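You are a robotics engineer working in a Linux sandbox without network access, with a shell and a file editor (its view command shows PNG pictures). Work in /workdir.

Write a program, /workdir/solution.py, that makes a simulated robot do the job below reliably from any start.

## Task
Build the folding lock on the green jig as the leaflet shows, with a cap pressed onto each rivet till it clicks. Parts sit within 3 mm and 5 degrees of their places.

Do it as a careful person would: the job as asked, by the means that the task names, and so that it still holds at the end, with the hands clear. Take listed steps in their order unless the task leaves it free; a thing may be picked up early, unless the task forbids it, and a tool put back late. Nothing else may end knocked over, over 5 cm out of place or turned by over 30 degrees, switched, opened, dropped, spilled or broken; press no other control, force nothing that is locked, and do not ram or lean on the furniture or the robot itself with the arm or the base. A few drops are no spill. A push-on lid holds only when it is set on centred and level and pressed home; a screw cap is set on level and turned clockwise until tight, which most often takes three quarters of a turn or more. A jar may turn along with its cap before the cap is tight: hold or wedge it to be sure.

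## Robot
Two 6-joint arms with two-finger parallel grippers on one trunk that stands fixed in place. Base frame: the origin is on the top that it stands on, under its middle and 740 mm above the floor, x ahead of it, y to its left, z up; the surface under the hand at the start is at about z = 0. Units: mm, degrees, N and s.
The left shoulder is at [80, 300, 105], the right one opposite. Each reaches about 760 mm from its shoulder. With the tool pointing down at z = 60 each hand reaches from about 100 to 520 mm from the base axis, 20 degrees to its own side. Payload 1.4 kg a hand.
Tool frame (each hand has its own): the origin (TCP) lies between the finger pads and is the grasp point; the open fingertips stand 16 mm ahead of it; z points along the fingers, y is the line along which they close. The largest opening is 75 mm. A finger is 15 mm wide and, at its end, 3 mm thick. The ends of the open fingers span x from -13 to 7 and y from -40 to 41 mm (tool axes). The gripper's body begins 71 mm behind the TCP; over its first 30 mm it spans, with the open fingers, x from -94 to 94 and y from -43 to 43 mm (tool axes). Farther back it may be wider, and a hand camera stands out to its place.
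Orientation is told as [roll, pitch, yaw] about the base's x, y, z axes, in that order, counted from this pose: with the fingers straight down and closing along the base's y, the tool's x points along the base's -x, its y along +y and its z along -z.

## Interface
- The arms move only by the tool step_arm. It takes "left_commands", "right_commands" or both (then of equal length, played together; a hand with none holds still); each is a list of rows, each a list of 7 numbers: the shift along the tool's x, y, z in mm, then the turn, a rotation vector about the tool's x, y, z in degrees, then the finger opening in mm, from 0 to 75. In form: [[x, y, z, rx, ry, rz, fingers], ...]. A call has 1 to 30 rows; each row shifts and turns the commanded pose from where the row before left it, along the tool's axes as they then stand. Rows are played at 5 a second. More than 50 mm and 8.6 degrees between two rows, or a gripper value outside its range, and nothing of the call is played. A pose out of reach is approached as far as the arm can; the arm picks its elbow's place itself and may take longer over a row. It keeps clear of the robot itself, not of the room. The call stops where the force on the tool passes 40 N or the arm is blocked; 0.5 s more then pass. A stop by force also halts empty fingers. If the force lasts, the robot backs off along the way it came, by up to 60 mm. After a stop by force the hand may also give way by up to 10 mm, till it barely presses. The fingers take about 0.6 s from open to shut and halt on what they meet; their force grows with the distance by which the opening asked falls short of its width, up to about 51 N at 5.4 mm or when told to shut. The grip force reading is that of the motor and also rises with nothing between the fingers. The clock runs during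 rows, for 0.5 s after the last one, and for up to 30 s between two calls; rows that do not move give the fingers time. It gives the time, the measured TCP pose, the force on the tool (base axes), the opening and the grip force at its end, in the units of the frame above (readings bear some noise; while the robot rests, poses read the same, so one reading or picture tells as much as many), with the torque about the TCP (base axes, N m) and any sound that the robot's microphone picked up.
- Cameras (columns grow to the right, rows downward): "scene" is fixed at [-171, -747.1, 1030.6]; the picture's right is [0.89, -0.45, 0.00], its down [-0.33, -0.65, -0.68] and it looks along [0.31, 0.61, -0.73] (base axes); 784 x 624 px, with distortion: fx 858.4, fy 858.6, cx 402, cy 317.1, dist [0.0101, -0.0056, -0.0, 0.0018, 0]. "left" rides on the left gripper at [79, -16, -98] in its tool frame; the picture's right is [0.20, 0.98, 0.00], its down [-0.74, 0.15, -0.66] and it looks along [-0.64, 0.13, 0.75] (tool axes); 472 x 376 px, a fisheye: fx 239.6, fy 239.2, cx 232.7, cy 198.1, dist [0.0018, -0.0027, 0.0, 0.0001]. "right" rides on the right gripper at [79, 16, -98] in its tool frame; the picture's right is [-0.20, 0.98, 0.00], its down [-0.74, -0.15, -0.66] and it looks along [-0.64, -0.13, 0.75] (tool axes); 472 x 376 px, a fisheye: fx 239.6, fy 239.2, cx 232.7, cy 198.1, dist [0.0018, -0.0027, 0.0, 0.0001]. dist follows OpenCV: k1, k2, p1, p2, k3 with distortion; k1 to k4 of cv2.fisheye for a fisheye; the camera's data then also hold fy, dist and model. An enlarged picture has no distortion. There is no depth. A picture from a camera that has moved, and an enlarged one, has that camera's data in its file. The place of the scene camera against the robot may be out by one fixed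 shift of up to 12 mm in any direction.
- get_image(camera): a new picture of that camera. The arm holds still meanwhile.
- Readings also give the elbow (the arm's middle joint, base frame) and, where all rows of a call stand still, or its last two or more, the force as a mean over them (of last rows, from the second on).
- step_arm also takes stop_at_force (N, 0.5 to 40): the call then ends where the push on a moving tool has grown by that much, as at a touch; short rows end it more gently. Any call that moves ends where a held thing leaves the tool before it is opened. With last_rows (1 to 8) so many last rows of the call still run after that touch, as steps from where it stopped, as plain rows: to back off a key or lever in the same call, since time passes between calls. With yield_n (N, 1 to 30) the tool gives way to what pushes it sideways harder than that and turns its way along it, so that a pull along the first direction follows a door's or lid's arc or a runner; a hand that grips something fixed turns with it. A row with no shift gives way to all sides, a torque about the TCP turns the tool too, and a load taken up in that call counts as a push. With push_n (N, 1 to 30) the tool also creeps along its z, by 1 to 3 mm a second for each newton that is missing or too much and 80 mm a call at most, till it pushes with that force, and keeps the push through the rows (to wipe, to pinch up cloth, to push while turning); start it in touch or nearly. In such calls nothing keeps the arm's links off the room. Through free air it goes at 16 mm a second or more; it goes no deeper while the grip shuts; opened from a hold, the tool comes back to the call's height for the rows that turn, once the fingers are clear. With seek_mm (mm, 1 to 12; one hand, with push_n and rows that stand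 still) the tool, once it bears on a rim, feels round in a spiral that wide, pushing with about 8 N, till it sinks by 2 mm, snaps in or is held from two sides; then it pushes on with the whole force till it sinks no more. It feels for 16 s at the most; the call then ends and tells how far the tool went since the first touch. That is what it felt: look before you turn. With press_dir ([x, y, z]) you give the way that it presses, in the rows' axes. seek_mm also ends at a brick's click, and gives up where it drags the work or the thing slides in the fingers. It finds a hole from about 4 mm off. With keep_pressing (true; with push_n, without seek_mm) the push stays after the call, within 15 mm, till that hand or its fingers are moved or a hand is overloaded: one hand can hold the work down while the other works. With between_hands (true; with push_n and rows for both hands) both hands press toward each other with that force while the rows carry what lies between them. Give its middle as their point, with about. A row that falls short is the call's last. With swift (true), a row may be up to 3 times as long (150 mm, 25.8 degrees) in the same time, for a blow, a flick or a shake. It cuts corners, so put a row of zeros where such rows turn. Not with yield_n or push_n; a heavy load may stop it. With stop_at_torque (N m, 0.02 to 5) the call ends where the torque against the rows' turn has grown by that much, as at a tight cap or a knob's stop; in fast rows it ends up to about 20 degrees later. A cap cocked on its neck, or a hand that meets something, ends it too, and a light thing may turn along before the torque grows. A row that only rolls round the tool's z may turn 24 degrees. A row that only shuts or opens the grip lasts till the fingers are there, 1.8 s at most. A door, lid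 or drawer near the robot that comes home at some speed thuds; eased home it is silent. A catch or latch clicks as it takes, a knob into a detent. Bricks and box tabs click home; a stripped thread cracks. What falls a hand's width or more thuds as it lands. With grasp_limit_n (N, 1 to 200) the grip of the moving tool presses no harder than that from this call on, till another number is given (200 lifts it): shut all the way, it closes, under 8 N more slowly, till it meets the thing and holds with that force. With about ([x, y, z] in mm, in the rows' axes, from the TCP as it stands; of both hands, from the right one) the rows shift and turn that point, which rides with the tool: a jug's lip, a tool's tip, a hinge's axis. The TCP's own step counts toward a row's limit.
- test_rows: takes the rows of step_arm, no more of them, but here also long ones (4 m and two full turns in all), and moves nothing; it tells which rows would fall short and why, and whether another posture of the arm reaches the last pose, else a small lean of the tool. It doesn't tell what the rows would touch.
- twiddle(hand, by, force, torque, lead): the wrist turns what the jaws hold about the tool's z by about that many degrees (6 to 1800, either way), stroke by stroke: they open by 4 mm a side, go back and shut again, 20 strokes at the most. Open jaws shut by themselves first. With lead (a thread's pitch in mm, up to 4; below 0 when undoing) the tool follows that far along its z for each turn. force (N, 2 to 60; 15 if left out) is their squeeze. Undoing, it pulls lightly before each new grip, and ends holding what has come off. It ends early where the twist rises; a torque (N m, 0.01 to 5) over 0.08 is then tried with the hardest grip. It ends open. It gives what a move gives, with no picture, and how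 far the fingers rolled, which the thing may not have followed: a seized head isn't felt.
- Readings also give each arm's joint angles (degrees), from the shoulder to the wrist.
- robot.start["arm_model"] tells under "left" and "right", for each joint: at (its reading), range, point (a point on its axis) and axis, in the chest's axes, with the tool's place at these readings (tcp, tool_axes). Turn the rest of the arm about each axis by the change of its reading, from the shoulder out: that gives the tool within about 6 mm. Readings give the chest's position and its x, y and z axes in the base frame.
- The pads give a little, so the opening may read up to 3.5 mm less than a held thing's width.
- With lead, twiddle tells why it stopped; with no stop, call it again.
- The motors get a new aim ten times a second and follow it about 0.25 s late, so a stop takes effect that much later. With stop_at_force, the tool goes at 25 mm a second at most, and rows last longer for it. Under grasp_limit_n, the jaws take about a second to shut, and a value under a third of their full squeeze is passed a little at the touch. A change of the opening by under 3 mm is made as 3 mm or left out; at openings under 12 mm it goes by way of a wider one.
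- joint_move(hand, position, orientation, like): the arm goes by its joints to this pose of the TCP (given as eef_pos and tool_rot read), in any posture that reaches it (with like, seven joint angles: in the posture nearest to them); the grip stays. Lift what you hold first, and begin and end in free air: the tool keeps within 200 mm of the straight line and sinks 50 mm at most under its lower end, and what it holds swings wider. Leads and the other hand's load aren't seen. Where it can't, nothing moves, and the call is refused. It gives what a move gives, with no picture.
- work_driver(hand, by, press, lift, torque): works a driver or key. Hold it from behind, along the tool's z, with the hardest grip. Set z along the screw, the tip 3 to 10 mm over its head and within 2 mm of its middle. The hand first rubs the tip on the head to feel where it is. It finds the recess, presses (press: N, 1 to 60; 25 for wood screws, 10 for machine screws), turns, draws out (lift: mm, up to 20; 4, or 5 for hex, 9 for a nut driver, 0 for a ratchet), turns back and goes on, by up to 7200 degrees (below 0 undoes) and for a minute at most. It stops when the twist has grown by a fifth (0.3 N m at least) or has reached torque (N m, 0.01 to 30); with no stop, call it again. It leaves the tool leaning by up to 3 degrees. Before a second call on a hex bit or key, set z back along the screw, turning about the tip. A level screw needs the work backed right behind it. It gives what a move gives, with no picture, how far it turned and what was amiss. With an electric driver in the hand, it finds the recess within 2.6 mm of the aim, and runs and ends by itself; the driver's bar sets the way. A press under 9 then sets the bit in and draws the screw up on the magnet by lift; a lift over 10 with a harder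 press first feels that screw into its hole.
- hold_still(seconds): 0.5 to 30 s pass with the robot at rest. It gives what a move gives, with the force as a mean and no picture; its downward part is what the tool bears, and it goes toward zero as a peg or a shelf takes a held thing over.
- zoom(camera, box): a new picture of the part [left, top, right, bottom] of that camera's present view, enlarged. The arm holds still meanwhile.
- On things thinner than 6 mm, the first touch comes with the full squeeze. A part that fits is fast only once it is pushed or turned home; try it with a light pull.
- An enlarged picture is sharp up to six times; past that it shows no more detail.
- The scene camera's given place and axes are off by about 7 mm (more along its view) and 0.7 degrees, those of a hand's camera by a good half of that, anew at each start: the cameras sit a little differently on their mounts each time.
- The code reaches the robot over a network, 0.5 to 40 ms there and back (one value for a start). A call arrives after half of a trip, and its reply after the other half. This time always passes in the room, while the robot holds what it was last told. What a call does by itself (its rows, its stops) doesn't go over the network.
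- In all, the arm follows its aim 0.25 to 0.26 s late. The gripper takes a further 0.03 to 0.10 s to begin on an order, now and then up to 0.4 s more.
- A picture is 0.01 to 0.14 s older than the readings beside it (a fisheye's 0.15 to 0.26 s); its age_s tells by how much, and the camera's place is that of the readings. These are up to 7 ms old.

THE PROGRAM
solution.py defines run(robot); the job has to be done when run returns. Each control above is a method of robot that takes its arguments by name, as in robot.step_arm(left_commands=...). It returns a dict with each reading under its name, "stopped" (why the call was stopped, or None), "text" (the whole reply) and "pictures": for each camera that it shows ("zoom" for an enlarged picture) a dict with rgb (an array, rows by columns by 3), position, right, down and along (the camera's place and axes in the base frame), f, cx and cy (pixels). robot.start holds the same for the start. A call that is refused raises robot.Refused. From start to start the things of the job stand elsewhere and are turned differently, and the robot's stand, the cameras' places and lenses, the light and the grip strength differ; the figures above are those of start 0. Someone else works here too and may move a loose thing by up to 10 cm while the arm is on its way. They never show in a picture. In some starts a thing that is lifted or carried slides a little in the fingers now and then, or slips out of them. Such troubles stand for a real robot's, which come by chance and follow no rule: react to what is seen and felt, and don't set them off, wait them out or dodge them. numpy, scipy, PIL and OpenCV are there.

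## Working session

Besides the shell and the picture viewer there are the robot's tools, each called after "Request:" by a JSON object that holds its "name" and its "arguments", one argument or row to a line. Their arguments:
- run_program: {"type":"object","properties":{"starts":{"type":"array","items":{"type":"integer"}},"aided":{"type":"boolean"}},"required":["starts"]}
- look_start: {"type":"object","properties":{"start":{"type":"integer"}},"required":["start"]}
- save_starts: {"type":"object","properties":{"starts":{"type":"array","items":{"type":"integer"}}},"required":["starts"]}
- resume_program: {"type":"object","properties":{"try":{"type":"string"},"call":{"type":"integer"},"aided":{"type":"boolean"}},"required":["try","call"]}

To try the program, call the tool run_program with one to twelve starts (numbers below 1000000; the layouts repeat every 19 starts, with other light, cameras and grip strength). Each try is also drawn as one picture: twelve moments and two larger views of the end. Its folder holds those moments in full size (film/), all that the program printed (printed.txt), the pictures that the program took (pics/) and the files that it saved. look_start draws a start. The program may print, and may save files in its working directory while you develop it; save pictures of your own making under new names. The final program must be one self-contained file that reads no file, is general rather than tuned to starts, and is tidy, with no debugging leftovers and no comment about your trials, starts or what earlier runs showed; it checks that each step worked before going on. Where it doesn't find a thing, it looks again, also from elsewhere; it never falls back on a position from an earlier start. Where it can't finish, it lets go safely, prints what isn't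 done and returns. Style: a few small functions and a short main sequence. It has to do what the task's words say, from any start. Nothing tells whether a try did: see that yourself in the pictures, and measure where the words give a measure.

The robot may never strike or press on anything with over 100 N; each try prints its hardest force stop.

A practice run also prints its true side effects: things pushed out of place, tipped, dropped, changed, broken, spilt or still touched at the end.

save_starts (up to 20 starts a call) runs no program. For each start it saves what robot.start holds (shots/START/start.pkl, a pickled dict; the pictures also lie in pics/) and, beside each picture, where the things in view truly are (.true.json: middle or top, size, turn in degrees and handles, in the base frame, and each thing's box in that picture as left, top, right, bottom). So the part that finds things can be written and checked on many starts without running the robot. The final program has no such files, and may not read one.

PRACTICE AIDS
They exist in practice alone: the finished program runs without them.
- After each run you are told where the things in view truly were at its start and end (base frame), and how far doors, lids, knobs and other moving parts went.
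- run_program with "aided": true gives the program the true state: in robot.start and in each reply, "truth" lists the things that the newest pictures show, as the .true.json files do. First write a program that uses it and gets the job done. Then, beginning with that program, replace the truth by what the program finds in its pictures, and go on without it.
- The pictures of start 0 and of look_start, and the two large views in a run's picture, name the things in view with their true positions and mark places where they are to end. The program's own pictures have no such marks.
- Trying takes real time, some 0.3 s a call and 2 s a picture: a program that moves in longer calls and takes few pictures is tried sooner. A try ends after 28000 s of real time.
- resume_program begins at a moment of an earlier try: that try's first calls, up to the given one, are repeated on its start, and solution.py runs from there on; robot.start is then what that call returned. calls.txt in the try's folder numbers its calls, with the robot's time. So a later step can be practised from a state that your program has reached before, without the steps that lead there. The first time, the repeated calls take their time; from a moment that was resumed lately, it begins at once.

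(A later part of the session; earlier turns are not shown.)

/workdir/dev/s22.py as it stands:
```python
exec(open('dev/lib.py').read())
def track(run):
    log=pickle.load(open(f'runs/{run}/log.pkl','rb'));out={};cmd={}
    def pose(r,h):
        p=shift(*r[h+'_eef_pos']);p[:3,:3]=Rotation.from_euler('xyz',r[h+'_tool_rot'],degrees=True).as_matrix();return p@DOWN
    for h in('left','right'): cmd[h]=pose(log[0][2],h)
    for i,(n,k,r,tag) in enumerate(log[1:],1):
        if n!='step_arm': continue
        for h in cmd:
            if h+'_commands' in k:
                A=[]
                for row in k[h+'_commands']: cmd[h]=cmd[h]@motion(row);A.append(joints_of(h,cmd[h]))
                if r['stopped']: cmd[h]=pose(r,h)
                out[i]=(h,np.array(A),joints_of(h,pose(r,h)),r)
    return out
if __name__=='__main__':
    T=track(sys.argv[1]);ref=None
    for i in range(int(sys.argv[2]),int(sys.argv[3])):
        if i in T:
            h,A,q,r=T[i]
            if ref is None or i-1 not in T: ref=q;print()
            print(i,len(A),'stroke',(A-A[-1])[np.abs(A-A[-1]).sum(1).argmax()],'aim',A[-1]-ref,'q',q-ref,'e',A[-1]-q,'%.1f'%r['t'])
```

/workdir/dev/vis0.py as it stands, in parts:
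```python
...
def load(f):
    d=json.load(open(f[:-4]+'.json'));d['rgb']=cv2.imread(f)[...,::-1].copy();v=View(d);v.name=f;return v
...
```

```bash
cd /workdir; cat src/p9_work*; cat dev/log.py dev/dbg.py; cat dev/m.py dev/s24.py
```

```text
# ---------------------------------------------------------------- handling the parts

def differs(a, b, mm, degrees):
    step = step_between(a, b)
    return norm(step[:3]) > mm or norm(step[3:]) > degrees


def examine(bench, arm, part):
    """Takes a close look at how a loose part lies."""
    place = shift(*part.middle[:2]) @ turn(Z, heading(part.pose[:3, 1]) - 90)
    fit = recognise(bench, [arm.zoom(part.corners, 14)], part.kind, place, 12)
    if fit.match < 0.29:
        raise Lost(f"a {part.kind.name} is no longer where it was")
    part.pose = fit.pose


def check_grip(arm):
    low, high = arm.load.kind.widths
    if not low < arm.opening < high:
        name, arm.load = arm.load.kind.name, None
        raise Lost(f"the {name} is not between the fingers")


def squared(hold):
    """Between flat pads a part lies centred, and square to the line along which they close."""
    pitch = np.degrees(np.arctan2(hold[0, 2], hold[2, 2]))
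    return shift(hold[0, 3], 0, hold[2, 3]) @ turn(Y, pitch) @ turn(Z, 180 * (hold[1, 1] < 0))


def measure_hold(arm, view):
    """Finds how the part sits in the fingers."""
    check_grip(arm)
    view = copy(view)
    view.pose, view.solids = arm.camera, fingers(view.opening)
    fit = track([view], arm.load.kind.pieces, squared(arm.load.pose), [7, 0, 7, 0, 18, 0], [1.5, 0.4, 1.5, 0.3, 2, 0.5])
    arm.load.pose = fit.pose
    return fit


def look_at_load(arm):
    return measure_hold(arm, arm.zoom(carry(arm.tool, arm.load.corners), 9))


def pick(bench, arm, part, tool):
    """Picks a part up, unless it turns out to lie differently."""
    arm.grip, before = 75.0, part.pose
    travel(bench, arm, shift(z=HOVER) @ tool)
    examine(bench, arm, part)
    if differs(before, part.pose, 7, 7):
        return
    arm.set_grip(part.kind.opening)
    tool = part.pose @ inv(before) @ tool
    arm.approach(shift(z=part.corners[:, 2].max() + 18 - tool[2, 3]) @ tool, 1.0)
    arm.glide(tool)
    arm.set_grip(0)
    bench.loose.remove(part)
    arm.load = Part(part.kind, squared(inv(arm.tool) @ part.pose))
    check_grip(arm)
    arm.glide(shift(z=HOVER) @ tool, 15)
    look_at_load(arm)


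def let_go(arm):
    """Opens the fingers and lifts them; gives the part as it was left."""
    part, tool = Part(arm.load.kind, arm.tool @ arm.load.pose), arm.tool
    arm.load = None
    arm.set_grip(part.kind.opening)
    arm.glide(shift(z=HOVER) @ tool, 15)
    return part


def set_down(bench, arm, tool, place):
    """Sets the part on the bare top, unless it has slid in the fingers on the way."""
    before = arm.load.pose
    travel(bench, arm, shift(z=HOVER) @ tool)
    look_at_load(arm)
    if differs(before, arm.load.pose, 2.5, 5):
        return
    tool = shift(z=max(0, -carry(tool, arm.load.corners)[:, 2].min())) @ tool
    arm.approach(shift(z=8) @ tool, 1.5)
    arm.glide(tool, 4)
    bench.loose.append(Part(let_go(arm).kind, place))


def sight_jig(bench, arm, views, jig):
    """Where the jig is from this arm's present pose."""
    marks = JIG + [slot.piece for slot in bench.built if slot.kind.round]
    cover = moved(jig, [slot.piece for slot in bench.built if not slot.kind.round])
    cover += moved(arm.tool, [arm.load.piece]) if arm.load else []
    fit = find(views, marks, [jig], [6, 6, 3, 0, 0, 0], 1.5, [3, 3, 2, 0.6, 0.6, 0.6], cover)
    if fit.match < 0.3:
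        raise Lost("the jig is no longer where it was")
    return fit.pose


def sight_slot(bench, arm, slot, jig):
    """Measures the hold and the jig's pose in the same pictures."""
    views = [arm.look(), arm.zoom(np.vstack([carry(arm.tool, arm.load.corners), carry(jig, slot.corners)]), 10)]
    measure_hold(arm, views[1])
    return sight_jig(bench, arm, views, jig)


def push(arm, tool, force):
    """Presses down at a pose with some force; gives by how much the tool stays above it."""
    aim = arm.motors_for(tool) + arm.trail
    arm.follow([aim + arm.strain([0, 0, -force])], 8)
    return arm.tool[2, 3] - tool[2, 3]


def press_home(arm, tool):
    for force in (12, 18, 24, 30, 36):
        push(arm, tool, force)
        if "click" in arm.reply["text"]:
            return True
    return False


def insert(arm, slot, tool):
    """Lowers the part onto its place; whether it has gone home."""
    arm.glide(tool, 4)
    gap = push(arm, tool, 3)
    if slot.kind is CAP:
        return gap < 6 and press_home(arm, tool)
    return gap < min(4.5, slot.entry / 2)


def build_in(bench, arm, slot, tool):
    """Lines the part up over its ring or rivet and lowers it, a little to the side each time it has caught on the rim."""
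    goal = inv(bench.jig) @ tool @ arm.load.pose
    goal[:3, 3] = slot.pose[:3, 3]
    travel(bench, arm, shift(z=HOVER) @ tool)
    jig, misses = bench.jig, 0
    for _ in range(16):
        jig = sight_slot(bench, arm, slot, jig)
        aside = carry(turn(Z, 137 * misses), [0.9 * (misses > 1), 0, 0])
        tool = shift(*aside) @ jig @ goal @ inv(arm.load.pose)
        above = shift(z=slot.entry + 3) @ tool
        astray = carry(above, arm.load.corners) - carry(arm.tool, arm.load.corners)
        if norm(astray * [1, 1, 0.3], axis=1).max() < 1.6:
            if insert(arm, slot, tool):
                arm.glide(tool)
                return check_seat(bench, arm, slot, let_go(arm), jig)
            misses += 1
            arm.glide(shift(z=6) @ above)
        arm.approach(above, 0.6)
    raise Trouble(f"{slot.name} does not go in")


def check_seat(bench, arm, slot, part, jig):
    views = [arm.look(), arm.zoom(part.corners, 10)]
    jig = sight_jig(bench, arm, views, jig)
    pose = jig @ slot.pose if slot.kind.round else shift(z=slot.pose[2, 3] + jig[2, 3] - part.pose[2, 3]) @ part.pose
    fit = track(views[1:], part.kind.pieces, pose, [4, 4, 0, 0, 0, 0], [1.5, 1.5, 1, 1, 1, 1])
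    bench.built.append(slot)
    return fit, jig


def back_off(bench):
    """Lifts the working hand after a mishap."""
    for arm in bench.arms:
        if not arm.parked:
            if not arm.load:
                arm.set_grip(max(arm.grip, min(75, arm.opening + 12)))
            arm.glide(shift(z=max(0, 75 - arm.tool[2, 3])) @ arm.tool)
            if arm.load:
                check_grip(arm)


def fill(bench, slot, failures):
    """Brings a part into a slot, from hand to hand where need be."""
    plan = Plan(bench, slot, failures)
    for _ in range(12):
        arm = next((arm for arm in bench.arms if arm.load), None)
        if arm is None:
            options = [(*plan.picking(part), part) for part in bench.loose if part.kind is slot.kind]
            cost, arm, tool, part = min(options, key=lambda option: option[0], default=(np.inf, None, None, None))
            if np.isinf(cost):
                raise Lost(f"there is no {slot.kind.name} within reach")
            pick(bench, arm, part, tool)
            continue
        tool, place = plan.releasing(arm)
        if place is None:
            return build_in(bench, arm, slot, tool)
        set_down(bench, arm, tool, place)
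    raise Trouble(f"no {slot.kind.name} came nearer to its place")


def survey(bench):
    views = gauge(bench)
    map_tall_things(bench, [view.arm.locate(view) for view in views])


def work(bench, mishaps=8):
    lost, failures = not bench.loose, 0
    while len(bench.built) < len(SLOTS) and mishaps > 0:
        try:
            if lost:
                scan(bench)
            lost = False
            fill(bench, next(slot for slot in SLOTS if slot not in bench.built), failures)
            failures = 0
        except Trouble as trouble:
            print("Trouble:", trouble)
            mishaps, failures = mishaps - 1, failures + 1
            lost = isinstance(trouble, Lost)
            try:
                back_off(bench)
            except Lost:
                lost = True


import pickle as _pickle
np.set_printoptions(precision=2,suppress=True,linewidth=200)
class Log:
    def __init__(s,robot): s.r=robot;s.log=[];s.Refused=robot.Refused;s.start=robot.start;s.tag=None;s.log.append(('start',{},s.strip(robot.start),None))
    def strip(s,r): return {k:(v if k!='pictures' else {c:{a:b for a,b in p.items() if a!='rgb'} for c,p in v.items()}) for k,v in r.items()}
    def __getattr__(s,n):
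        def f(**k):
            r=getattr(s.r,n)(**k);s.log.append((n,k,s.strip(r),s.tag));return r
        return f
    def save(s): _pickle.dump(s.log,open('log.pkl','wb'))
import os as _os, time as _time
_K={k.name:k for k in (RIVET,CAP,LINK,HEAD)};_R={'n':0,'base':0,'t0':_time.time()}
def calls(b): return _R['base']+len(b.robot.log)-1
def say(*a): print('[%d]'%(_R['base']+len(_R['robot'].log)-1),*a,flush=True)
def save_state(b,what):
    s=dict(arms=[{k:getattr(a,k) for k in('errors','tint','lens','lag','aim','trail','grip','parked','mount')}|{'load':a.load and (a.load.kind.name,a.load.pose)} for a in b.arms],
      jig=b.jig,boards=[p for _,p in b.boards],built=[SLOTS.index(x) for x in b.built],loose=[(p.kind.name,p.pose) for p in b.loose],tall=b.tall.astype(np.float16),random=b.random)
    if _os.path.exists('states.pkl') or True:
        _R.setdefault('states',{})[calls(b)]=_pickle.dumps({**s,'tall':None,'arms':[{**a,'lens':None} for a in s['arms']]})
        _pickle.dump((_R['states'],s['tall'],[a['lens'] for a in s['arms']]),open('states.pkl','wb'))
def load_state(robot,run,call):
    states,tall,lenses=_pickle.load(open(f'/workdir/runs/{run}/states.pkl','rb'));s=_pickle.loads(states[call])
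    robot.start=dict(robot.start,pictures={'right':lenses[0],'left':lenses[1]});b=Bench(robot)
    for a,d,l in zip(b.arms,s['arms'],lenses):
        a.__dict__.update(d);a.lens=l;a.load=d['load'] and Part(_K[d['load'][0]],d['load'][1])
    b.jig,b.tall,b.random=s['jig'],tall.astype(np.float32),s['random'];b.boards=[(TRAY[0][0],p) for p in s['boards']]
    b.built=[SLOTS[i] for i in s['built']];b.loose=[Part(_K[k],p) for k,p in s['loose']];_R['base']=call
    return b
def _shot(name,view,items,text=''):
    im=view.rgb[...,::-1].astype(np.float32);im=np.clip(im*min(3,230/np.percentile(im,99)),0,255).astype(np.uint8).copy()
    for (pieces,pose,around),col in zip(items,[(0,255,255),(255,0,255),(255,255,0)]):
        e=Edges(view,pieces,pose,around)
        for u in view.project(carry(pose,e.points)): cv2.circle(im,tuple(int(x) for x in np.rint(u*8)),6,col,-1,cv2.LINE_AA,3)
    n=_R['base']+len(_R['robot'].log)-1;cv2.putText(im,'%d %s %s'%(n,name,text),(4,16),0,.55,(255,255,255),2)
    _os.makedirs('dbg',exist_ok=True);cv2.imwrite('dbg/%04d_%s.jpg'%(n,name),im)
def _ypr(t): return np.array([heading(-t[:3,0]),np.degrees(np.arcsin(t[2,0])),np.degrees(np.arcsin(t[2,1]))]).round()
_find=find
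def find(views,pieces,poses,*a,**k):
    f=_find(views,pieces,poses,*a,**k);_R['last']=(views,pieces,f,a[3] if len(a)>3 else k.get('around',()));return f
_track=track
def track(views,pieces,*a,**k):
    f=_track(views,pieces,*a,**k);_R['last']=(views,pieces,f,());return f
_recognise=recognise
def recognise(bench,views,kind,place,reach):
    f=_recognise(bench,views,kind,place,reach);_R['rec']=(views,f);return f
_examine=examine
def examine(bench,arm,part):
    before=part.pose
    try: _examine(bench,arm,part)
    finally:
        v,f=_R['rec'];say('  examine %.2f'%f.match,step_between(before,f.pose));_shot('exam',v[0],[(part.kind.pieces,f.pose,())],'%.2f'%f.match)
_measure_hold=measure_hold
def measure_hold(arm,views):
    before=arm.load.pose;r=_measure_hold(arm,views);v,p,f,_=_R['last']
    say('  hold %.2f w%.1f'%(f.match,arm.opening),step_between(before,f.pose)@base_axes(before).T);_shot('hold',v[-1],[(p,f.pose,())],'%.2f'%f.match);return r
_sight_jig=sight_jig
def sight_jig(bench,arm,views,jig):
    try: return _sight_jig(bench,arm,views,jig)
    finally:
        v,p,f,around=_R['last'];say('  jig %.2f'%f.match,'at tool',carry(f.pose@inv(jig),arm.tool[:3,3])-arm.tool[:3,3],step_between(jig,f.pose)[3:])
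        _shot('jigw',v[0],[(p,f.pose,around)],'%.2f'%f.match);_shot('jigz',v[-1],[(p,f.pose,around)])
_pick=pick
def pick(bench,arm,part,tool):
    save_state(bench,'pick');say('pick',arm.hand,part.kind.name,part.middle,'tilt %.0f'%angle_between(part.pose[:3,2],np.array([0,0,1])),'ypr',_ypr(tool));_pick(bench,arm,part,tool)
_set_down=set_down
def set_down(bench,arm,tool,place):
    save_state(bench,'down');say('down',arm.hand,place[:3,3],'tilt %.0f'%angle_between(place[:3,2],np.array([0,0,1])),'ypr',_ypr(tool));_set_down(bench,arm,tool,place)
_build_in=build_in
def build_in(bench,arm,slot,tool):
    save_state(bench,'build');say('BUILD',arm.hand,slot.name,'ypr',_ypr(tool),'t=%.0f real %.0f'%(arm.reply['t'],_time.time()-_R['t0']));_build_in(bench,arm,slot,tool)
_approach=Arm.approach
def approach(self,tool,tol):
    n=len(self.robot.log);_approach(self,tool,tol);say('  approach x%d'%(len(self.robot.log)-n),step_between(tool,self.tool)@base_axes(tool).T)
Arm.approach=approach
_push=push
def push(arm,tool,force):
    g=_push(arm,tool,force);t=arm.reply['text']
    say('  push %d: gap %.1f'%(force,g),(arm.tool-tool)[:2,3],arm.reply[arm.hand+'_contact_force'],[l for l in t.split('\n') if 'sound' in l or 'click' in l or 'hear' in l]);return g
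_check_seat=check_seat
def check_seat(bench,arm,slot,part,jig):
    f,j=_check_seat(bench,arm,slot,part,jig);v=_R['last'][0];p=inv(j)@f.pose
    say('  seat %.2f'%f.match,p[:3,3]-slot.pose[:3,3],'tilt %.1f yaw %.1f'%(angle_between(p[:3,2],np.array([0,0,1])),0 if slot.kind.round else step_between(slot.pose,p)[5]));_shot('seat',v[-1],[(part.kind.pieces,f.pose,())],'%.2f'%f.match)
_scan=scan
def scan(bench):
    save_state(bench,'scan');_scan(bench);say('scan missing',[missing(bench,k) for k in _K.values()],'real %.0f'%(_time.time()-_R['t0']))
def run(robot):
    robot=_R['robot']=Log(robot)
    try:
        if RESUME: bench=load_state(robot,*RESUME)
        else: bench=Bench(robot);survey(bench)
        work(bench,MISHAPS)
        say('built',len(bench.built))
    finally: robot.save()
import sys,glob,cv2,numpy as np
# m.py run from to pattern [cols] [size]
run,a,b,pat=sys.argv[1],int(sys.argv[2]),int(sys.argv[3]),sys.argv[4].split(',')
cols=int(sys.argv[5]) if len(sys.argv)>5 else 4;S=int(sys.argv[6]) if len(sys.argv)>6 else 380
fs=[f for f in sorted(glob.glob(f'/workdir/runs/{run}/dbg/*.jpg')) if a<=int(f.split('/')[-1][:4])<=b and any(p in f.split('/')[-1] for p in pat)]
ims=[cv2.imread(f) for f in fs][:cols*4];ims=[cv2.resize(i,None,fx=S/max(i.shape),fy=S/max(i.shape),interpolation=cv2.INTER_AREA) for i in ims]
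h=max(i.shape[0] for i in ims);M=np.zeros((-(-len(ims)//cols)*h,cols*S,3),np.uint8)
for n,i in enumerate(ims): r,c=divmod(n,cols);M[r*h:r*h+i.shape[0],c*S:c*S+i.shape[1]]=i
cv2.imwrite('/workdir/tmp/o.png',M);print(len(fs))
__name__='x';exec(open('dev/s22.py').read())
for run in sys.argv[1:]:
    T=track(run)
    for i,(h,A,q,r) in T.items():
        if r['stopped'] or 'out of reach' in r['text']:
            print(run,i,h,len(A),'aim',A[-1],'q',q,'tcp',tool_of(h,A[-1])[:3,3],[l for l in r['text'].split('\n') if ':' not in l[:24] or 'reach' in l or 'stop' in l])
```

```bash
cd /workdir; ls runs | tail -8; ls runs/019_start38; grep -n "cap\|push\|Trouble\|seat" runs/019_start38/printed.txt | tail -40; python3 dev/s24.py 019_start38 019_start39 019_start49 019_start54
```

```text
017_start49
017_start54
018_start38
018_start39
019_start38
019_start39
019_start49
019_start54
calls.txt
dbg
film
film.png
log.pkl
pics
printed.txt
solution.py
states.pkl
440:[890]   push 24: gap -20.5 [-10.36  -0.27] [-0.2, -0.2, 16.5] []
441:[891]   push 30: gap -21.3 [-11.43  -0.73] [-0.4, 1.3, 23.5] []
442:[892]   push 36: gap -25.4 [-12.74  -1.91] [-1.0, -0.3, 27.7] []
446:[901]   push 3: gap -8.2 [-6.2   0.46] [-1.4, -3.2, -0.5] []
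447:[902]   push 12: gap -18.8 [-11.08   0.46] [-0.2, 2.7, 7.2] []
448:[903]   push 18: gap -19.3 [-11.55   0.67] [0.4, 2.2, 12.7] []
449:[904]   push 24: gap -20.1 [-12.08   0.71] [0.3, 0.3, 17.2] []
450:[905]   push 30: gap -22.0 [-13.05  -0.75] [-0.1, -0.4, 22.9] []
451:[906]   push 36: gap -26.2 [-14.23  -1.17] [0.2, 0.8, 27.8] []
458:[921]   push 3: gap -9.2 [-6.13 -0.42] [-1.6, -2.3, 0.0] []
459:[922]   push 12: gap -19.0 [-11.5   0.9] [0.1, -1.4, 6.2] []
460:[923]   push 18: gap -19.7 [-11.81   0.84] [0.0, -0.5, 11.3] []
461:[924]   push 24: gap -20.2 [-12.41   0.8 ] [0.2, 0.0, 17.5] []
462:[925]   push 30: gap -21.9 [-13.18  -0.28] [-0.4, -1.1, 22.7] []
463:[926]   push 36: gap -26.6 [-14.19  -1.35] [-0.5, 0.0, 27.2] []
470:[938]   push 3: gap -6.2 [-3.5  -0.92] [-0.7, -1.7, -0.1] []
471:[939]   push 12: gap -19.2 [-10.36  -1.21] [-2.8, -5.2, 5.4] []
472:[940]   push 18: gap -20.2 [-10.47  -0.92] [-0.1, -0.7, 10.9] []
473:[941]   push 24: gap -20.5 [-11.07  -0.91] [0.5, 3.5, 18.6] []
474:[942]   push 30: gap -22.3 [-11.63  -1.64] [-1.0, 0.3, 23.1] []
475:[943]   push 36: gap -25.2 [-12.73  -2.86] [-0.3, -0.9, 26.5] []
482:[958]   push 3: gap -10.7 [-5.74 -0.4 ] [-1.2, -3.5, -0.8] []
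483:[959]   push 12: gap -19.3 [-10.51   0.11] [-2.9, -5.5, 5.2] []
484:[960]   push 18: gap -19.7 [-10.64   0.54] [-0.2, 1.2, 13.2] []
485:[961]   push 24: gap -20.3 [-11.22   0.44] [0.4, 2.6, 19.4] []
486:[962]   push 30: gap -22.7 [-12.29  -0.63] [0.0, 0.4, 23.0] []
487:[963]   push 36: gap -26.7 [-13.24  -1.73] [-0.2, 1.0, 27.7] []
491:[972]   push 3: gap -6.5 [-4.27 -0.87] [-0.5, -0.8, -0.4] []
492:[973]   push 12: gap -18.7 [-9.97 -1.76] [1.6, 5.6, 8.1] []
493:[974]   push 18: gap -19.6 [-10.46  -1.58] [-0.1, 2.2, 12.1] []
494:[975]   push 24: gap -20.4 [-10.9   -1.93] [0.3, 1.4, 16.9] []
495:[976]   push 30: gap -21.6 [-11.36  -2.19] [-0.8, -0.2, 22.9] []
496:[977]   push 36: gap -26.8 [-12.82  -4.36] [-0.5, -1.9, 27.2] []
500:[986]   push 3: gap -7.6 [-4.59 -0.18] [-1.1, -1.1, 0.1] []
501:[987]   push 12: gap -18.3 [-10.28   0.04] [2.8, 3.9, 7.0] []
502:[988]   push 18: gap -19.1 [-10.93   0.37] [1.2, 0.3, 13.0] []
503:[989]   push 24: gap -20.0 [-11.34   0.1 ] [0.0, 0.8, 18.1] []
504:[990]   push 30: gap -21.3 [-12.17  -1.04] [-0.9, -1.0, 23.9] []
505:[991]   push 36: gap -24.9 [-13.55  -1.81] [-0.7, 1.4, 27.4] []
507:Trouble: cap 1 does not go in
019_start39 382 left 6 aim [-100.56   53.68   61.51   71.2    37.24  -79.35] q [-100.2    48.3    64.16   71.5    38.26  -81.35] tcp [ 109.99 -168.9    33.14] ["left hand out of reach, approached as far as the arm can: row 2 (row 2: the arm would meet the robot's body; short by 8.0 mm and 0.0 degrees)", "left joints allow a turn about the tool's z of: [30.0, -10.0]"]
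019_start39 389 left 6 aim [-100.38   58.62   59.68   70.03   36.78  -76.55] q [-100.11   50.27   58.16   75.92   38.23  -78.43] tcp [ 109.98 -169.8     0.91] ["left hand out of reach, approached as far as the arm can: row 1 (row 1: the arm would meet the robot's body; short by 7.0 mm and 0.0 degrees)", "left joints allow a turn about the tool's z of: [30.0, 0.0]"]
019_start54 281 right 5 aim [-25.03  20.55  92.68  61.19 -16.1  -65.37] q [-24.9   20.91  92.85  61.24 -16.31 -65.51] tcp [ 389.31 -462.26   65.25] ["right joints allow a turn about the tool's z of: [50.0, -190.0]", 'stopped in row 5 (right hand): the held thing left the tool; the commanded pose is now the measured one']
```

View /workdir/start0/pics/000_scene.png

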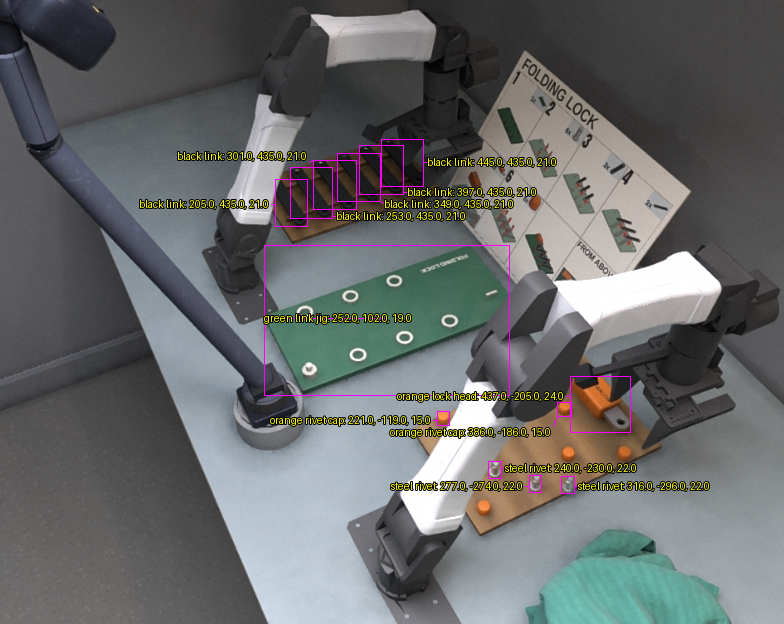

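```bash
cd /workdir; grep -n "BUILD" runs/019_start38/printed.txt | tail -5; awk '/BUILD.*lock head/{f=1} f' runs/019_start38/printed.txt | head -70
```

```text
155:[419] BUILD left link 6 ypr [-110.  -12.   -0.] t=649 real 669
168:[445] BUILD right lock head ypr [ -1. -18.   0.] t=685 real 711
187:[483] BUILD left cap 1 ypr [-151.    7.    0.] t=731 real 776
279:[628] BUILD left cap 1 ypr [-166.   30.    0.] t=888 real 1542
392:[817] BUILD right cap 1 ypr [149.  18.   0.] t=1132 real 2289
[445] BUILD right lock head ypr [ -1. -18.   0.] t=685 real 711
[448]   hold 0.65 w39.8 [-0.09  0.02  0.04 -0.06 -0.15 -0.05]
[448]   jig 0.74 at tool [ 0.54 -0.3  -1.07] [-0.08  0.46  0.01]
[452]   approach x4 [-0.43  0.09 -0.64  0.09 -0.01 -0.  ]
[454]   hold 0.65 w39.8 [ 0.06  0.   -0.03  0.02  0.04 -0.01]
[454]   jig 0.79 at tool [6.54 1.14 1.43] [ 0.5  -0.05 -0.1 ]
[458]   approach x4 [ 0.06  0.54 -2.98 -0.29  0.22 -0.08]
[460]   hold 0.65 w39.8 [ 0.04  0.01  0.04 -0.03  0.05  0.01]
[460]   jig 0.90 at tool [6.13 0.3  0.56] [ 0.4  0.  -0. ]
[462]   approach x2 [-0.06 -0.51  0.01  0.08  0.14 -0.08]
[464]   hold 0.65 w39.8 [-0.1   0.    0.01 -0.03 -0.1   0.01]
[464]   jig 0.77 at tool [-0.55 -0.28 -0.05] [ 0.11  0.21 -0.32]
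[466]   push 3: gap 4.2 [ 1.84 -0.62] [1.7, 1.9, 2.8] []
[471]   jig 0.42 at tool [0.71 2.46 2.71] [0.56 0.04 0.52]
[471]   seat 0.64 [-2.51  0.93 -1.44] tilt 2.8 yaw 0.4
[471] pick left cap [ 222.5  -114.75   14.95] tilt 1 ypr [177.   5.  -1.]
[475]   examine 0.80 [ 1.84 -0.93 -0.53 -1.01  0.33 -0.11]
[479]   approach x3 [-0.16  0.42 -0.84  0.21 -0.14 -0.31]
[483]   hold 0.73 w16.8 [-0.43  0.59  0.61  0.03 -0.58  0.01]
[483] BUILD left cap 1 ypr [-151.    7.    0.] t=731 real 776
[486]   hold 0.75 w16.8 [-0.46  0.09  0.7   0.02  0.18  0.  ]
[486]   jig 0.50 at tool [ 0.   -0.57 -0.94] [ 0.02  0.35 -0.32]
[490]   approach x4 [ 0.01  0.7  -0.04  0.11  0.01  0.21]
[492]   hold 0.73 w16.8 [-0.12  0.03  0.31 -0.02  0.37 -0.  ]
[492]   jig 0.49 at tool [1.14 0.77 0.3 ] [ 0.04 -0.09  0.34]
[494]   push 3: gap -0.4 [-1.59 -1.54] [-0.8, -0.1, 3.0] []
[495]   push 12: gap -2.0 [-2.39 -1.65] [-0.6, 0.3, 12.4] []
[496]   push 18: gap -3.7 [-2.91 -1.79] [0.2, 0.0, 17.3] ['heard: snap']
[497]   push 24: gap -4.4 [-3.51 -1.92] [-0.9, 1.0, 22.8] []
[498]   push 30: gap -9.6 [-4.94  0.11] [-1.1, 0.2, 25.6] []
[499]   push 36: gap -10.3 [-5.   -0.05] [-1.0, 1.0, 31.1] []
[504]   approach x4 [-0.07 -0.37  0.22 -0.43  0.06  0.11]
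[506]   hold 0.60 w16.8 [ 0.84 -0.2  -0.98  0.04 -0.24  0.01]
[506]   jig 0.45 at tool [ 0.38 -0.24  2.17] [ 0.09  0.42 -0.12]
[508]   push 3: gap 0.6 [-1.09  1.18] [0.0, -0.7, -1.6] []
[509]   push 12: gap -3.2 [-1.64  0.29] [1.7, -2.1, 8.4] []
[510]   push 18: gap -4.0 [-2.18  0.74] [0.6, 0.5, 11.5] []
[511]   push 24: gap -4.8 [-2.81  0.8 ] [0.2, 0.6, 17.0] []
[512]   push 30: gap -6.7 [-4.19  1.6 ] [1.0, 0.0, 22.5] []
[513]   push 36: gap -10.6 [-5.54  1.41] [1.3, -0.4, 26.8] []
[518]   approach x4 [-0.73  0.55 -0.22  0.05 -0.06 -0.02]
[520]   hold 0.56 w16.8 [ 1.04 -0.3  -1.5  -0.07 -2.35 -0.02]
[520]   jig 0.45 at tool [-0.68 -0.31 -2.36] [-0.04 -0.45 -0.09]
[524]   approach x4 [ 0.51  0.76 -0.22  0.04  0.05  0.11]
[526]   hold 0.63 w16.8 [-0.55  0.05  0.13  0.07 -1.81  0.03]
[526]   jig 0.49 at tool [-0.36 -0.37 -0.5 ] [-0.13  0.15 -0.04]
[528]   push 3: gap 5.2 [-0.42  0.21] [-0.3, 1.2, 2.8] []
[529]   push 12: gap 3.5 [-1.6   0.01] [-0.5, 0.5, 10.8] []
[530]   push 18: gap 2.4 [-1.5   0.41] [0.3, 0.6, 16.0] []
[531]   push 24: gap -1.7 [-1.56  0.73] [0.7, 1.6, 21.9] []
[532]   push 30: gap -6.1 [-3.13  2.52] [-0.7, 2.2, 23.7] []
[533]   push 36: gap -7.5 [-3.46  2.58] [-0.2, 0.4, 28.8] []
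[537]   approach x3 [-0.16 -0.23 -0.89  0.2  -0.19 -0.11]
[539]   hold 0.58 w16.8 [-0.82  0.07  0.3   0.02 -0.78  0.01]
[539]   jig 0.46 at tool [-0.46 -0.95 -0.57] [-0.52  0.08  0.01]
[541]   approach x2 [-0.32 -0.26  0.06 -0.65  0.17  0.16]
[543]   hold 0.70 w16.8 [-0.27  0.15  0.1  -0.04 -0.52 -0.02]
[543]   jig 0.47 at tool [0.2  1.03 1.13] [0.36 0.13 0.01]
[547]   approach x4 [-0.21 -0.82 -0.02 -0.3   0.08  0.12]
[549]   hold 0.71 w16.8 [-0.3   0.04  0.14 -0.03 -1.18 -0.02]
[549]   jig 0.44 at tool [-1.32  1.75  1.51] [ 0.94  0.14 -0.12]
[553]   approach x4 [ 0.15 -0.27  0.79 -0.18 -0.29 -0.19]
[555]   hold 0.70 w16.8 [-0.04 -0.11 -0.28  0.05 -2.05  0.03]
[555]   jig 0.46 at tool [ 0.47 -0.06 -0.2 ] [-0.27 -0.14  0.22]
[557]   push 3: gap 1.8 [0.12 0.28] [0.2, -0.1, -1.1] []
[558]   push 12: gap -2.5 [-2.16 -1.13] [-0.7, 3.8, 5.7] []
[559]   push 18: gap -3.2 [-2.16 -1.54] [1.2, -2.0, 13.3] []
[560]   push 24: gap -4.1 [-2.51 -0.91] [-1.6, 0.6, 18.1] []
[561]   push 30: gap -6.5 [-3.7   0.78] [1.0, 1.1, 22.9] []
[562]   push 36: gap -10.2 [-4.24  1.32] [-0.6, -0.4, 26.7] []
```

```bash
cd /workdir; python3 - <<'E'
import pickle
L=pickle.load(open('runs/019_start38/log.pkl','rb'))
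n,k,r,_=L[496];print(n,k);print(r['text']);print([x for x in r if x not in('text',)])
import collections
c=collections.Counter()
for run in ('38','39','49','54'):
  L=pickle.load(open(f'runs/019_start{run}/log.pkl','rb'))
  for i,(n,k,r,_) in enumerate(L):
    for l in r.get('text','').split('\n'):
        if 'heard' in l: print(run,i,l)
L=pickle.load(open('runs/019_start38/log.pkl','rb'))
for t in L[471][2]['truth']: print({k:t[k] for k in t if k!='box'})
E
python3 dev/m.py 019_start38 445 500 seat,jig 4 380
```

```text
step_arm {'left_commands': [[-2.3887652216828883, -2.1382262355726454, 4.855536444706686, 0.778138425930507, -0.7686782317611298, 0.034846515724498886, 0.0], [-2.337897666908532, -2.1464091240211047, 4.843657409858221, 0.7783115409974937, -0.7688035492708543, 0.02469521909101843, 0.0], [-2.2873047287039867, -2.1543147734023194, 4.831137348876208, 0.7783654764556768, -0.7689154668358458, 0.014541455120365124, 0.0], [0.0, -1.4210854715202004e-14, 3.552713678800501e-15, -7.611374667426006e-16, -1.2780425394553093e-16, -1.181877770244193e-15, 0.0]]}
t: 744.4
left_eef_pos: [321.2, 42.8, 54.8]
left_tool_rot: [-0.5, 5.3, -150.1]
left_contact_force: [0.2, 0.0, 17.3]
left_moment: [-0.1, 0.04, 0.0]
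left_opening: 16.8
left_grip_force: 50.7
left_joint angles: [53.8, 20.4, 0.0, 97.5, 62.0, 95.3, -96.3]
left_elbow: [126.0, 209.1, 351.9]
right_eef_pos: [285.7, -346.8, 146.5]
right_tool_rot: [-3.4, -2.8, -4.6]
right_contact_force: [1.1, 0.7, 0.5]
right_moment: [-0.01, 0.01, -0.03]
right_opening: 53.8
right_grip_force: 0.1
right_joint angles: [-8.6, -2.2, 0.0, 101.5, 77.7, 93.2, -4.0]
right_elbow: [70.1, -301.1, 368.9]
left joints allow a turn about the tool's z of: [20.0, -220.0]
chest position: [-0.1, 0.2, 105.1]
chest axes: [[1.0, 0.0, 0.0002], [0.0, 1.0, 0.0], [-0.0002, 0.0, 1.0]]
heard: snap
['stopped', 't', 'left_eef_pos', 'left_tool_rot', 'left_contact_force', 'left_moment', 'left_opening', 'left_grip_force', 'left_joint angles', 'left_elbow', 'right_eef_pos', 'right_tool_rot', 'right_contact_force', 'right_moment', 'right_opening', 'right_grip_force', 'right_joint angles', 'right_elbow', "left joints allow a turn about the tool's z of", 'chest position', 'chest axes', 'heard', 'truth', 'pictures']
38 496 heard: snap
{'name': 'green link jig', 'centre': [252.0, 102.0, 19.0], 'size': [380.0, 170.0, 37.0], 'yaw': 179.0, 'tilt': 0, 'foot_top_z': [0.0, 37.0]}
{'name': 'steel rivet', 'centre': [125.0, 165.0, 27.0], 'size': [16.0, 16.0, 25.0], 'yaw': -117.0, 'tilt': 0, 'foot_top_z': [14.0, 39.0]}
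{'name': 'steel rivet', 'centre': [322.0, 40.0, 27.0], 'size': [16.0, 16.0, 25.0], 'yaw': -140.0, 'tilt': 0, 'foot_top_z': [14.0, 39.0]}
{'name': 'steel rivet', 'centre': [206.0, 163.0, 27.0], 'size': [16.0, 16.0, 25.0], 'yaw': -99.0, 'tilt': 0, 'foot_top_z': [14.0, 39.0]}
{'name': 'steel rivet', 'centre': [243.0, 42.0, 27.0], 'size': [16.0, 16.0, 25.0], 'yaw': 50.0, 'tilt': 0, 'foot_top_z': [14.0, 39.0]}
{'name': 'steel rivet', 'centre': [286.0, 161.0, 27.0], 'size': [16.0, 16.0, 25.0], 'yaw': 21.0, 'tilt': 0, 'foot_top_z': [14.0, 39.0]}
{'name': 'steel rivet', 'centre': [163.0, 44.0, 27.0], 'size': [16.0, 16.0, 25.0], 'yaw': 175.0, 'tilt': 0, 'foot_top_z': [14.0, 39.0]}
{'name': 'black link', 'centre': [224.0, 103.0, 22.0], 'size': [149.0, 24.0, 7.0], 'yaw': 107.0, 'tilt': 0, 'foot_top_z': [18.0, 25.0]}
{'name': 'black link', 'centre': [144.0, 105.0, 22.0], 'size': [149.0, 24.0, 7.0], 'yaw': 107.0, 'tilt': 0, 'foot_top_z': [18.0, 25.0]}
{'name': 'black link', 'centre': [304.0, 100.0, 22.0], 'size': [149.0, 24.0, 7.0], 'yaw': 107.0, 'tilt': 0, 'foot_top_z': [18.0, 25.0]}
{'name': 'black link', 'centre': [104.0, 106.0, 29.0], 'size': [149.0, 24.0, 7.0], 'yaw': -109.0, 'tilt': 0, 'foot_top_z': [25.0, 32.0]}
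{'name': 'black link', 'centre': [185.0, 104.0, 29.0], 'size': [149.0, 24.0, 7.0], 'yaw': -110.0, 'tilt': 0, 'foot_top_z': [25.0, 32.0]}
{'name': 'black link', 'centre': [265.0, 102.0, 29.0], 'size': [149.0, 24.0, 7.0], 'yaw': -110.0, 'tilt': 0, 'foot_top_z': [25.0, 32.0]}
{'name': 'orange lock head', 'centre': [383.0, 40.0, 32.0], 'size': [111.0, 40.0, 30.0], 'yaw': 179.0, 'tilt': 9, 'foot_top_z': [14.0, 50.0]}
{'name': 'orange rivet cap', 'centre': [386.0, -186.0, 15.0], 'size': [18.0, 18.0, 13.0], 'yaw': -14.0, 'tilt': 0, 'foot_top_z': [9.0, 22.0]}
{'name': 'orange rivet cap', 'centre': [221.0, -119.0, 15.0], 'size': [18.0, 18.0, 13.0], 'yaw': 22.0, 'tilt': 0, 'foot_top_z': [9.0, 22.0]}
15
```

View /workdir/tmp/o.png

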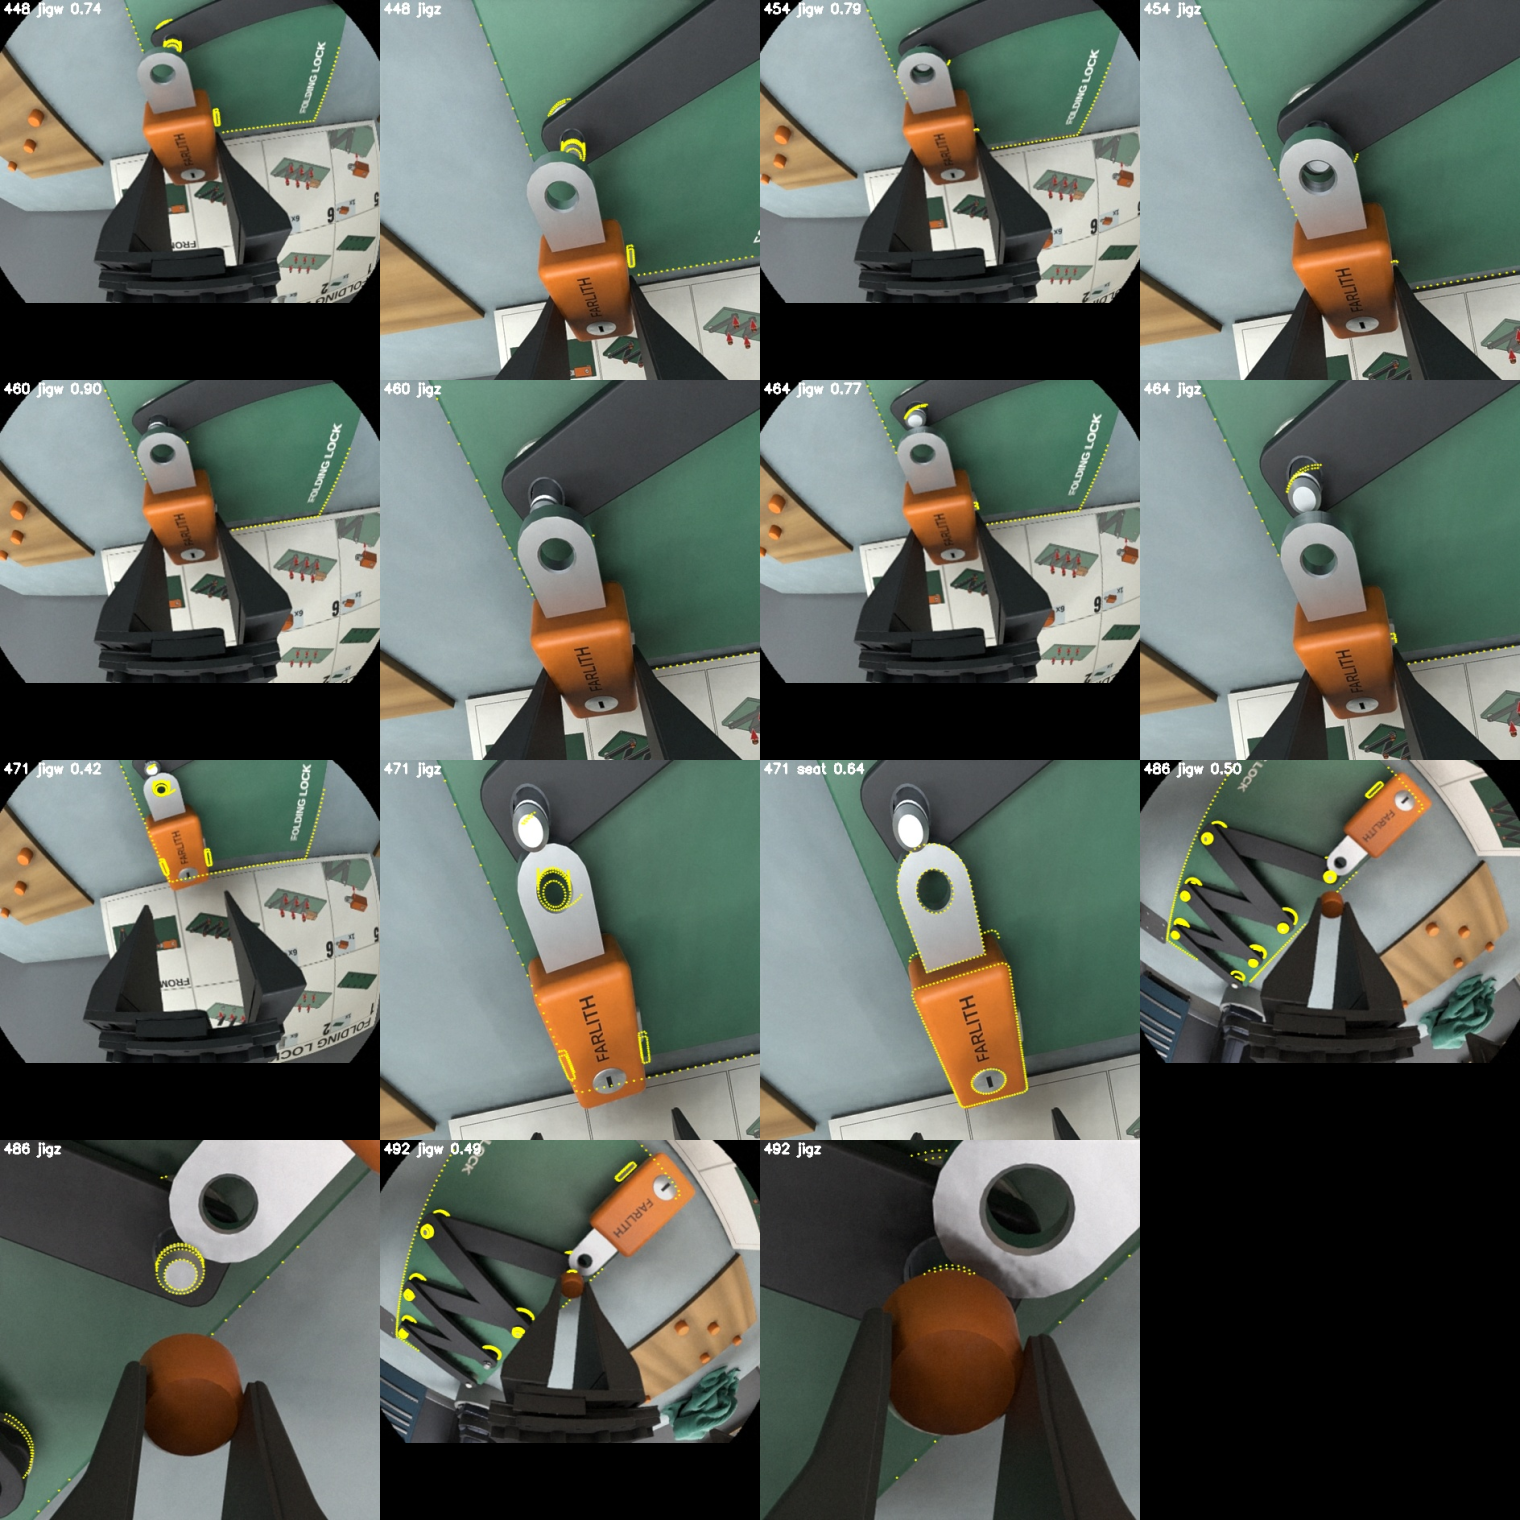

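```bash
cd /workdir; tail -32 runs/019_start49/printed.txt; echo; tail -30 runs/019_start54/printed.txt; echo; tail -22 runs/019_start39/printed.txt; grep -h " hold " runs/01[6-9]*/printed.txt | awk '{gsub(/[\[\]]/," "); if (($5>1.5||$5<-1.5)||($7>1.5||$7<-1.5)||($9>3||$9<-3)) n++; m++} END{print n,m}'
```

```text
[392]   hold 0.66 w23.0 [ 0.43  0.2   1.47 -0.19 -0.41  0.11]
[392] BUILD left link 4 ypr [-18.  -6.  -0.] t=586 real 600
[395]   hold 0.59 w23.0 [ 0.29 -0.11 -0.61  0.07  0.46 -0.05]
[395]   jig 0.55 at tool [ 0.82  0.84 -0.52] [0.17 0.   0.18]
[398]   approach x3 [-0.31 -0.05 -1.14 -0.02  0.19  0.06]
[400]   hold 0.60 w23.0 [-0.47  0.05  1.18 -0.05 -0.53 -0.2 ]
[400]   jig 0.51 at tool [-0.  -1.5 -0.5] [ 0.26 -0.05 -0.05]
[404]   approach x4 [-0.07 -0.37  1.67 -0.25 -0.22  0.07]
[406]   hold 0.63 w23.0 [-0.05  0.05  0.17 -0.04 -0.16  0.07]
[406]   jig 0.55 at tool [-0.88  0.94  0.65] [-0.39 -0.04 -0.1 ]
[410]   approach x4 [-1.11 -0.98 -0.5   0.04  0.11 -0.21]
[412]   hold 0.62 w23.0 [ 0.01 -0.01 -0.08  0.01  0.1  -0.04]
[412]   jig 0.53 at tool [-0.02 -0.21  0.15] [-0.03  0.05 -0.02]
[414]   push 3: gap -1.0 [ 0.81 -0.03] [0.6, -0.4, 2.4] []
[419]   jig 0.50 at tool [ 0.36  0.39 -0.3 ] [-0.03 -0.    0.01]
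[419]   seat 0.54 [-0.06  0.8  -0.75] tilt 0.8 yaw -0.0
[419] pick left link [196.67 338.8   21.38] tilt 3 ypr [90. -1. -2.]
[421]   examine 0.74 [-0.14  0.11  0.4   2.04  1.68  0.64]
[425]   approach x3 [ 0.48  0.7  -0.5  -0.06 -0.17  0.36]
[429]   hold 0.82 w23.0 [-0.13  0.12  0.99 -0.18 -0.46 -0.06]
[429] down left [180.  20.   0.] tilt 0 ypr [-90.   1.  -0.]
[431]   hold 0.80 w23.0 [-0.07  0.1   0.09 -0.09 -0.09  0.16]
[432]   approach x1 [-0.26 -1.13  1.63 -0.07 -0.02 -0.06]
[435] pick right link [180.   20.    3.5] tilt 0 ypr [90. -0.  0.]
[438]   examine 0.88 [ 0.96 -1.42  0.79  0.22 -0.79 -0.33]
[443]   approach x4 [-0.96 -0.85 -1.29 -0.2   0.04 -0.02]
Trouble: the link is not between the fingers
[500] scan missing [0, 0, 1, 0] real 763
Trouble: there is no link within reach
[559] scan missing [0, 0, 1, 0] real 856
Trouble: there is no link within reach
[561] built 11

[238]   seat 0.77 [-0.43  0.93  0.36] tilt 0.6 yaw 0.0
[238] pick right rivet [ 416.54 -404.17   21.74] tilt 0 ypr [-117.    6.    0.]
[240]   examine 0.66 [ 1.74 -1.03 -0.07  0.15  0.41  0.66]
[242]   approach x1 [-0.38  0.53 -0.63 -0.09 -0.23 -0.35]
[246]   hold 0.66 w8.4 [-0.78  0.13  0.58  0.06 -0.12  0.02]
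[246] BUILD right rivet 5 ypr [-79.   6.   0.] t=392 real 384
[249]   hold 0.71 w8.4 [-0.13 -0.03  0.28 -0.02  0.15 -0.01]
[249]   jig 0.70 at tool [ 0.77 -0.15  0.55] [ 0.35 -0.19 -0.09]
[253]   approach x4 [-0.48 -0.35 -0.5   0.13 -0.01  0.04]
[255]   hold 0.63 w8.4 [ 0.1   0.05 -0.14 -0.08 -0.06 -0.02]
[255]   jig 0.70 at tool [-0.26  1.09 -0.39] [-0.05 -0.05  0.2 ]
[257]   push 3: gap 2.6 [ 2.88 -1.03] [-0.4, -0.1, 3.1] []
[262]   approach x4 [ 0.47  0.22 -0.1  -0.18 -0.1  -0.08]
[264]   hold 0.63 w8.4 [ 0.01  0.01 -0.06  0.05 -0.02  0.01]
[264]   jig 0.70 at tool [-0.05 -0.1  -0.05] [-0.   -0.04 -0.05]
[266]   push 3: gap -0.7 [-0.32 -0.05] [0.5, 0.3, 2.7] []
[271]   jig 0.68 at tool [-0.18 -0.33  0.33] [ 0.02  0.29 -0.02]
[271]   seat 0.74 [-0.18 -0.09 -0.19] tilt 0.6 yaw 0.0
[271] pick right rivet [ 390.05 -476.52    6.2 ] tilt 99 ypr [-93. -15.  -0.]
[273]   examine 0.64 [-0.22  0.91  1.48  0.31 -0.7   0.08]
[278]   approach x4 [-0.68 -0.67 -1.72 -0.17  0.02 -0.32]
Trouble: stopped in row 5 (right hand): the held thing left the tool; the commanded pose is now the measured one
[377] scan missing [1, 0, 0, 1] real 575
Trouble: there is no rivet within reach
[460] scan missing [0, 0, 0, 0] real 712
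[460] pick left rivet [402.03 135.94  20.06] tilt 99 ypr [84. 33. -0.]
[462]   examine 0.32 [-0.28 -2.83 -1.84 -2.   -0.16 -0.29]
[467]   approach x4 [-0.91 -0.34 -2.56  0.26  0.24 -0.15]
Trouble: the rivet is not between the fingers
[471] built 5

[346]   hold 0.69 w8.6 [-0.13  0.    0.24 -0.04  0.13 -0.  ]
[346]   jig 0.63 at tool [ 0.51 -0.71 -0.82] [ 0.29 -0.13 -0.17]
[350]   approach x4 [-1.39 -0.14 -2.04 -0.06  0.13 -0.08]
[352]   hold 0.68 w8.6 [ 0.11  0.02 -0.18  0.    0.07 -0.01]
[352]   jig 0.63 at tool [-0.71  0.56 -1.29] [-0.27  0.45 -0.05]
[354]   push 3: gap 0.1 [-0.31  0.46] [-2.8, -2.5, 2.8] []
[359]   jig 0.60 at tool [-0.25  0.42  2.32] [ 0.42 -0.33  0.18]
[359]   seat 0.76 [-0.27 -0.23  0.01] tilt 0.7 yaw 0.0
[359] pick right rivet [ 283.3  -379.54    6.69] tilt 99 ypr [-95.  -3.  15.]
[362]   examine 0.34 [-0.24  0.59 -0.44 -5.45  0.6  -0.89]
[364]   approach x1 [-0.03 -0.65  1.05  0.09 -0.06 -0.23]
[368]   hold 0.70 w8.6 [-0.79  0.14  0.08 -0.02 -0.74 -0.29]
[368] down right [ 142.27 -150.      8.56] tilt 99 ypr [180.  -2.  -0.]
[371]   hold 0.70 w8.6 [-0.1   0.02  0.17  0.   -0.17  0.02]
[372]   approach x1 [ 0.5   0.26  1.24  0.13 -0.23  0.31]
[375] pick left rivet [ 130.   -150.      6.62] tilt 99 ypr [180.  39.   0.]
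[380]   examine 0.54 [-0.28  0.72  2.92 -2.3  -0.03 -0.38]
Trouble: the arm fell short
[385] pick left rivet [ 127.08 -151.22    6.44] tilt 99 ypr [-178.   39.   -0.]
[387]   examine 0.52 [-0.09  0.12 -1.42 -0.28 -0.07 -0.02]
Trouble: the arm fell short
[392] built 5
144 402
```

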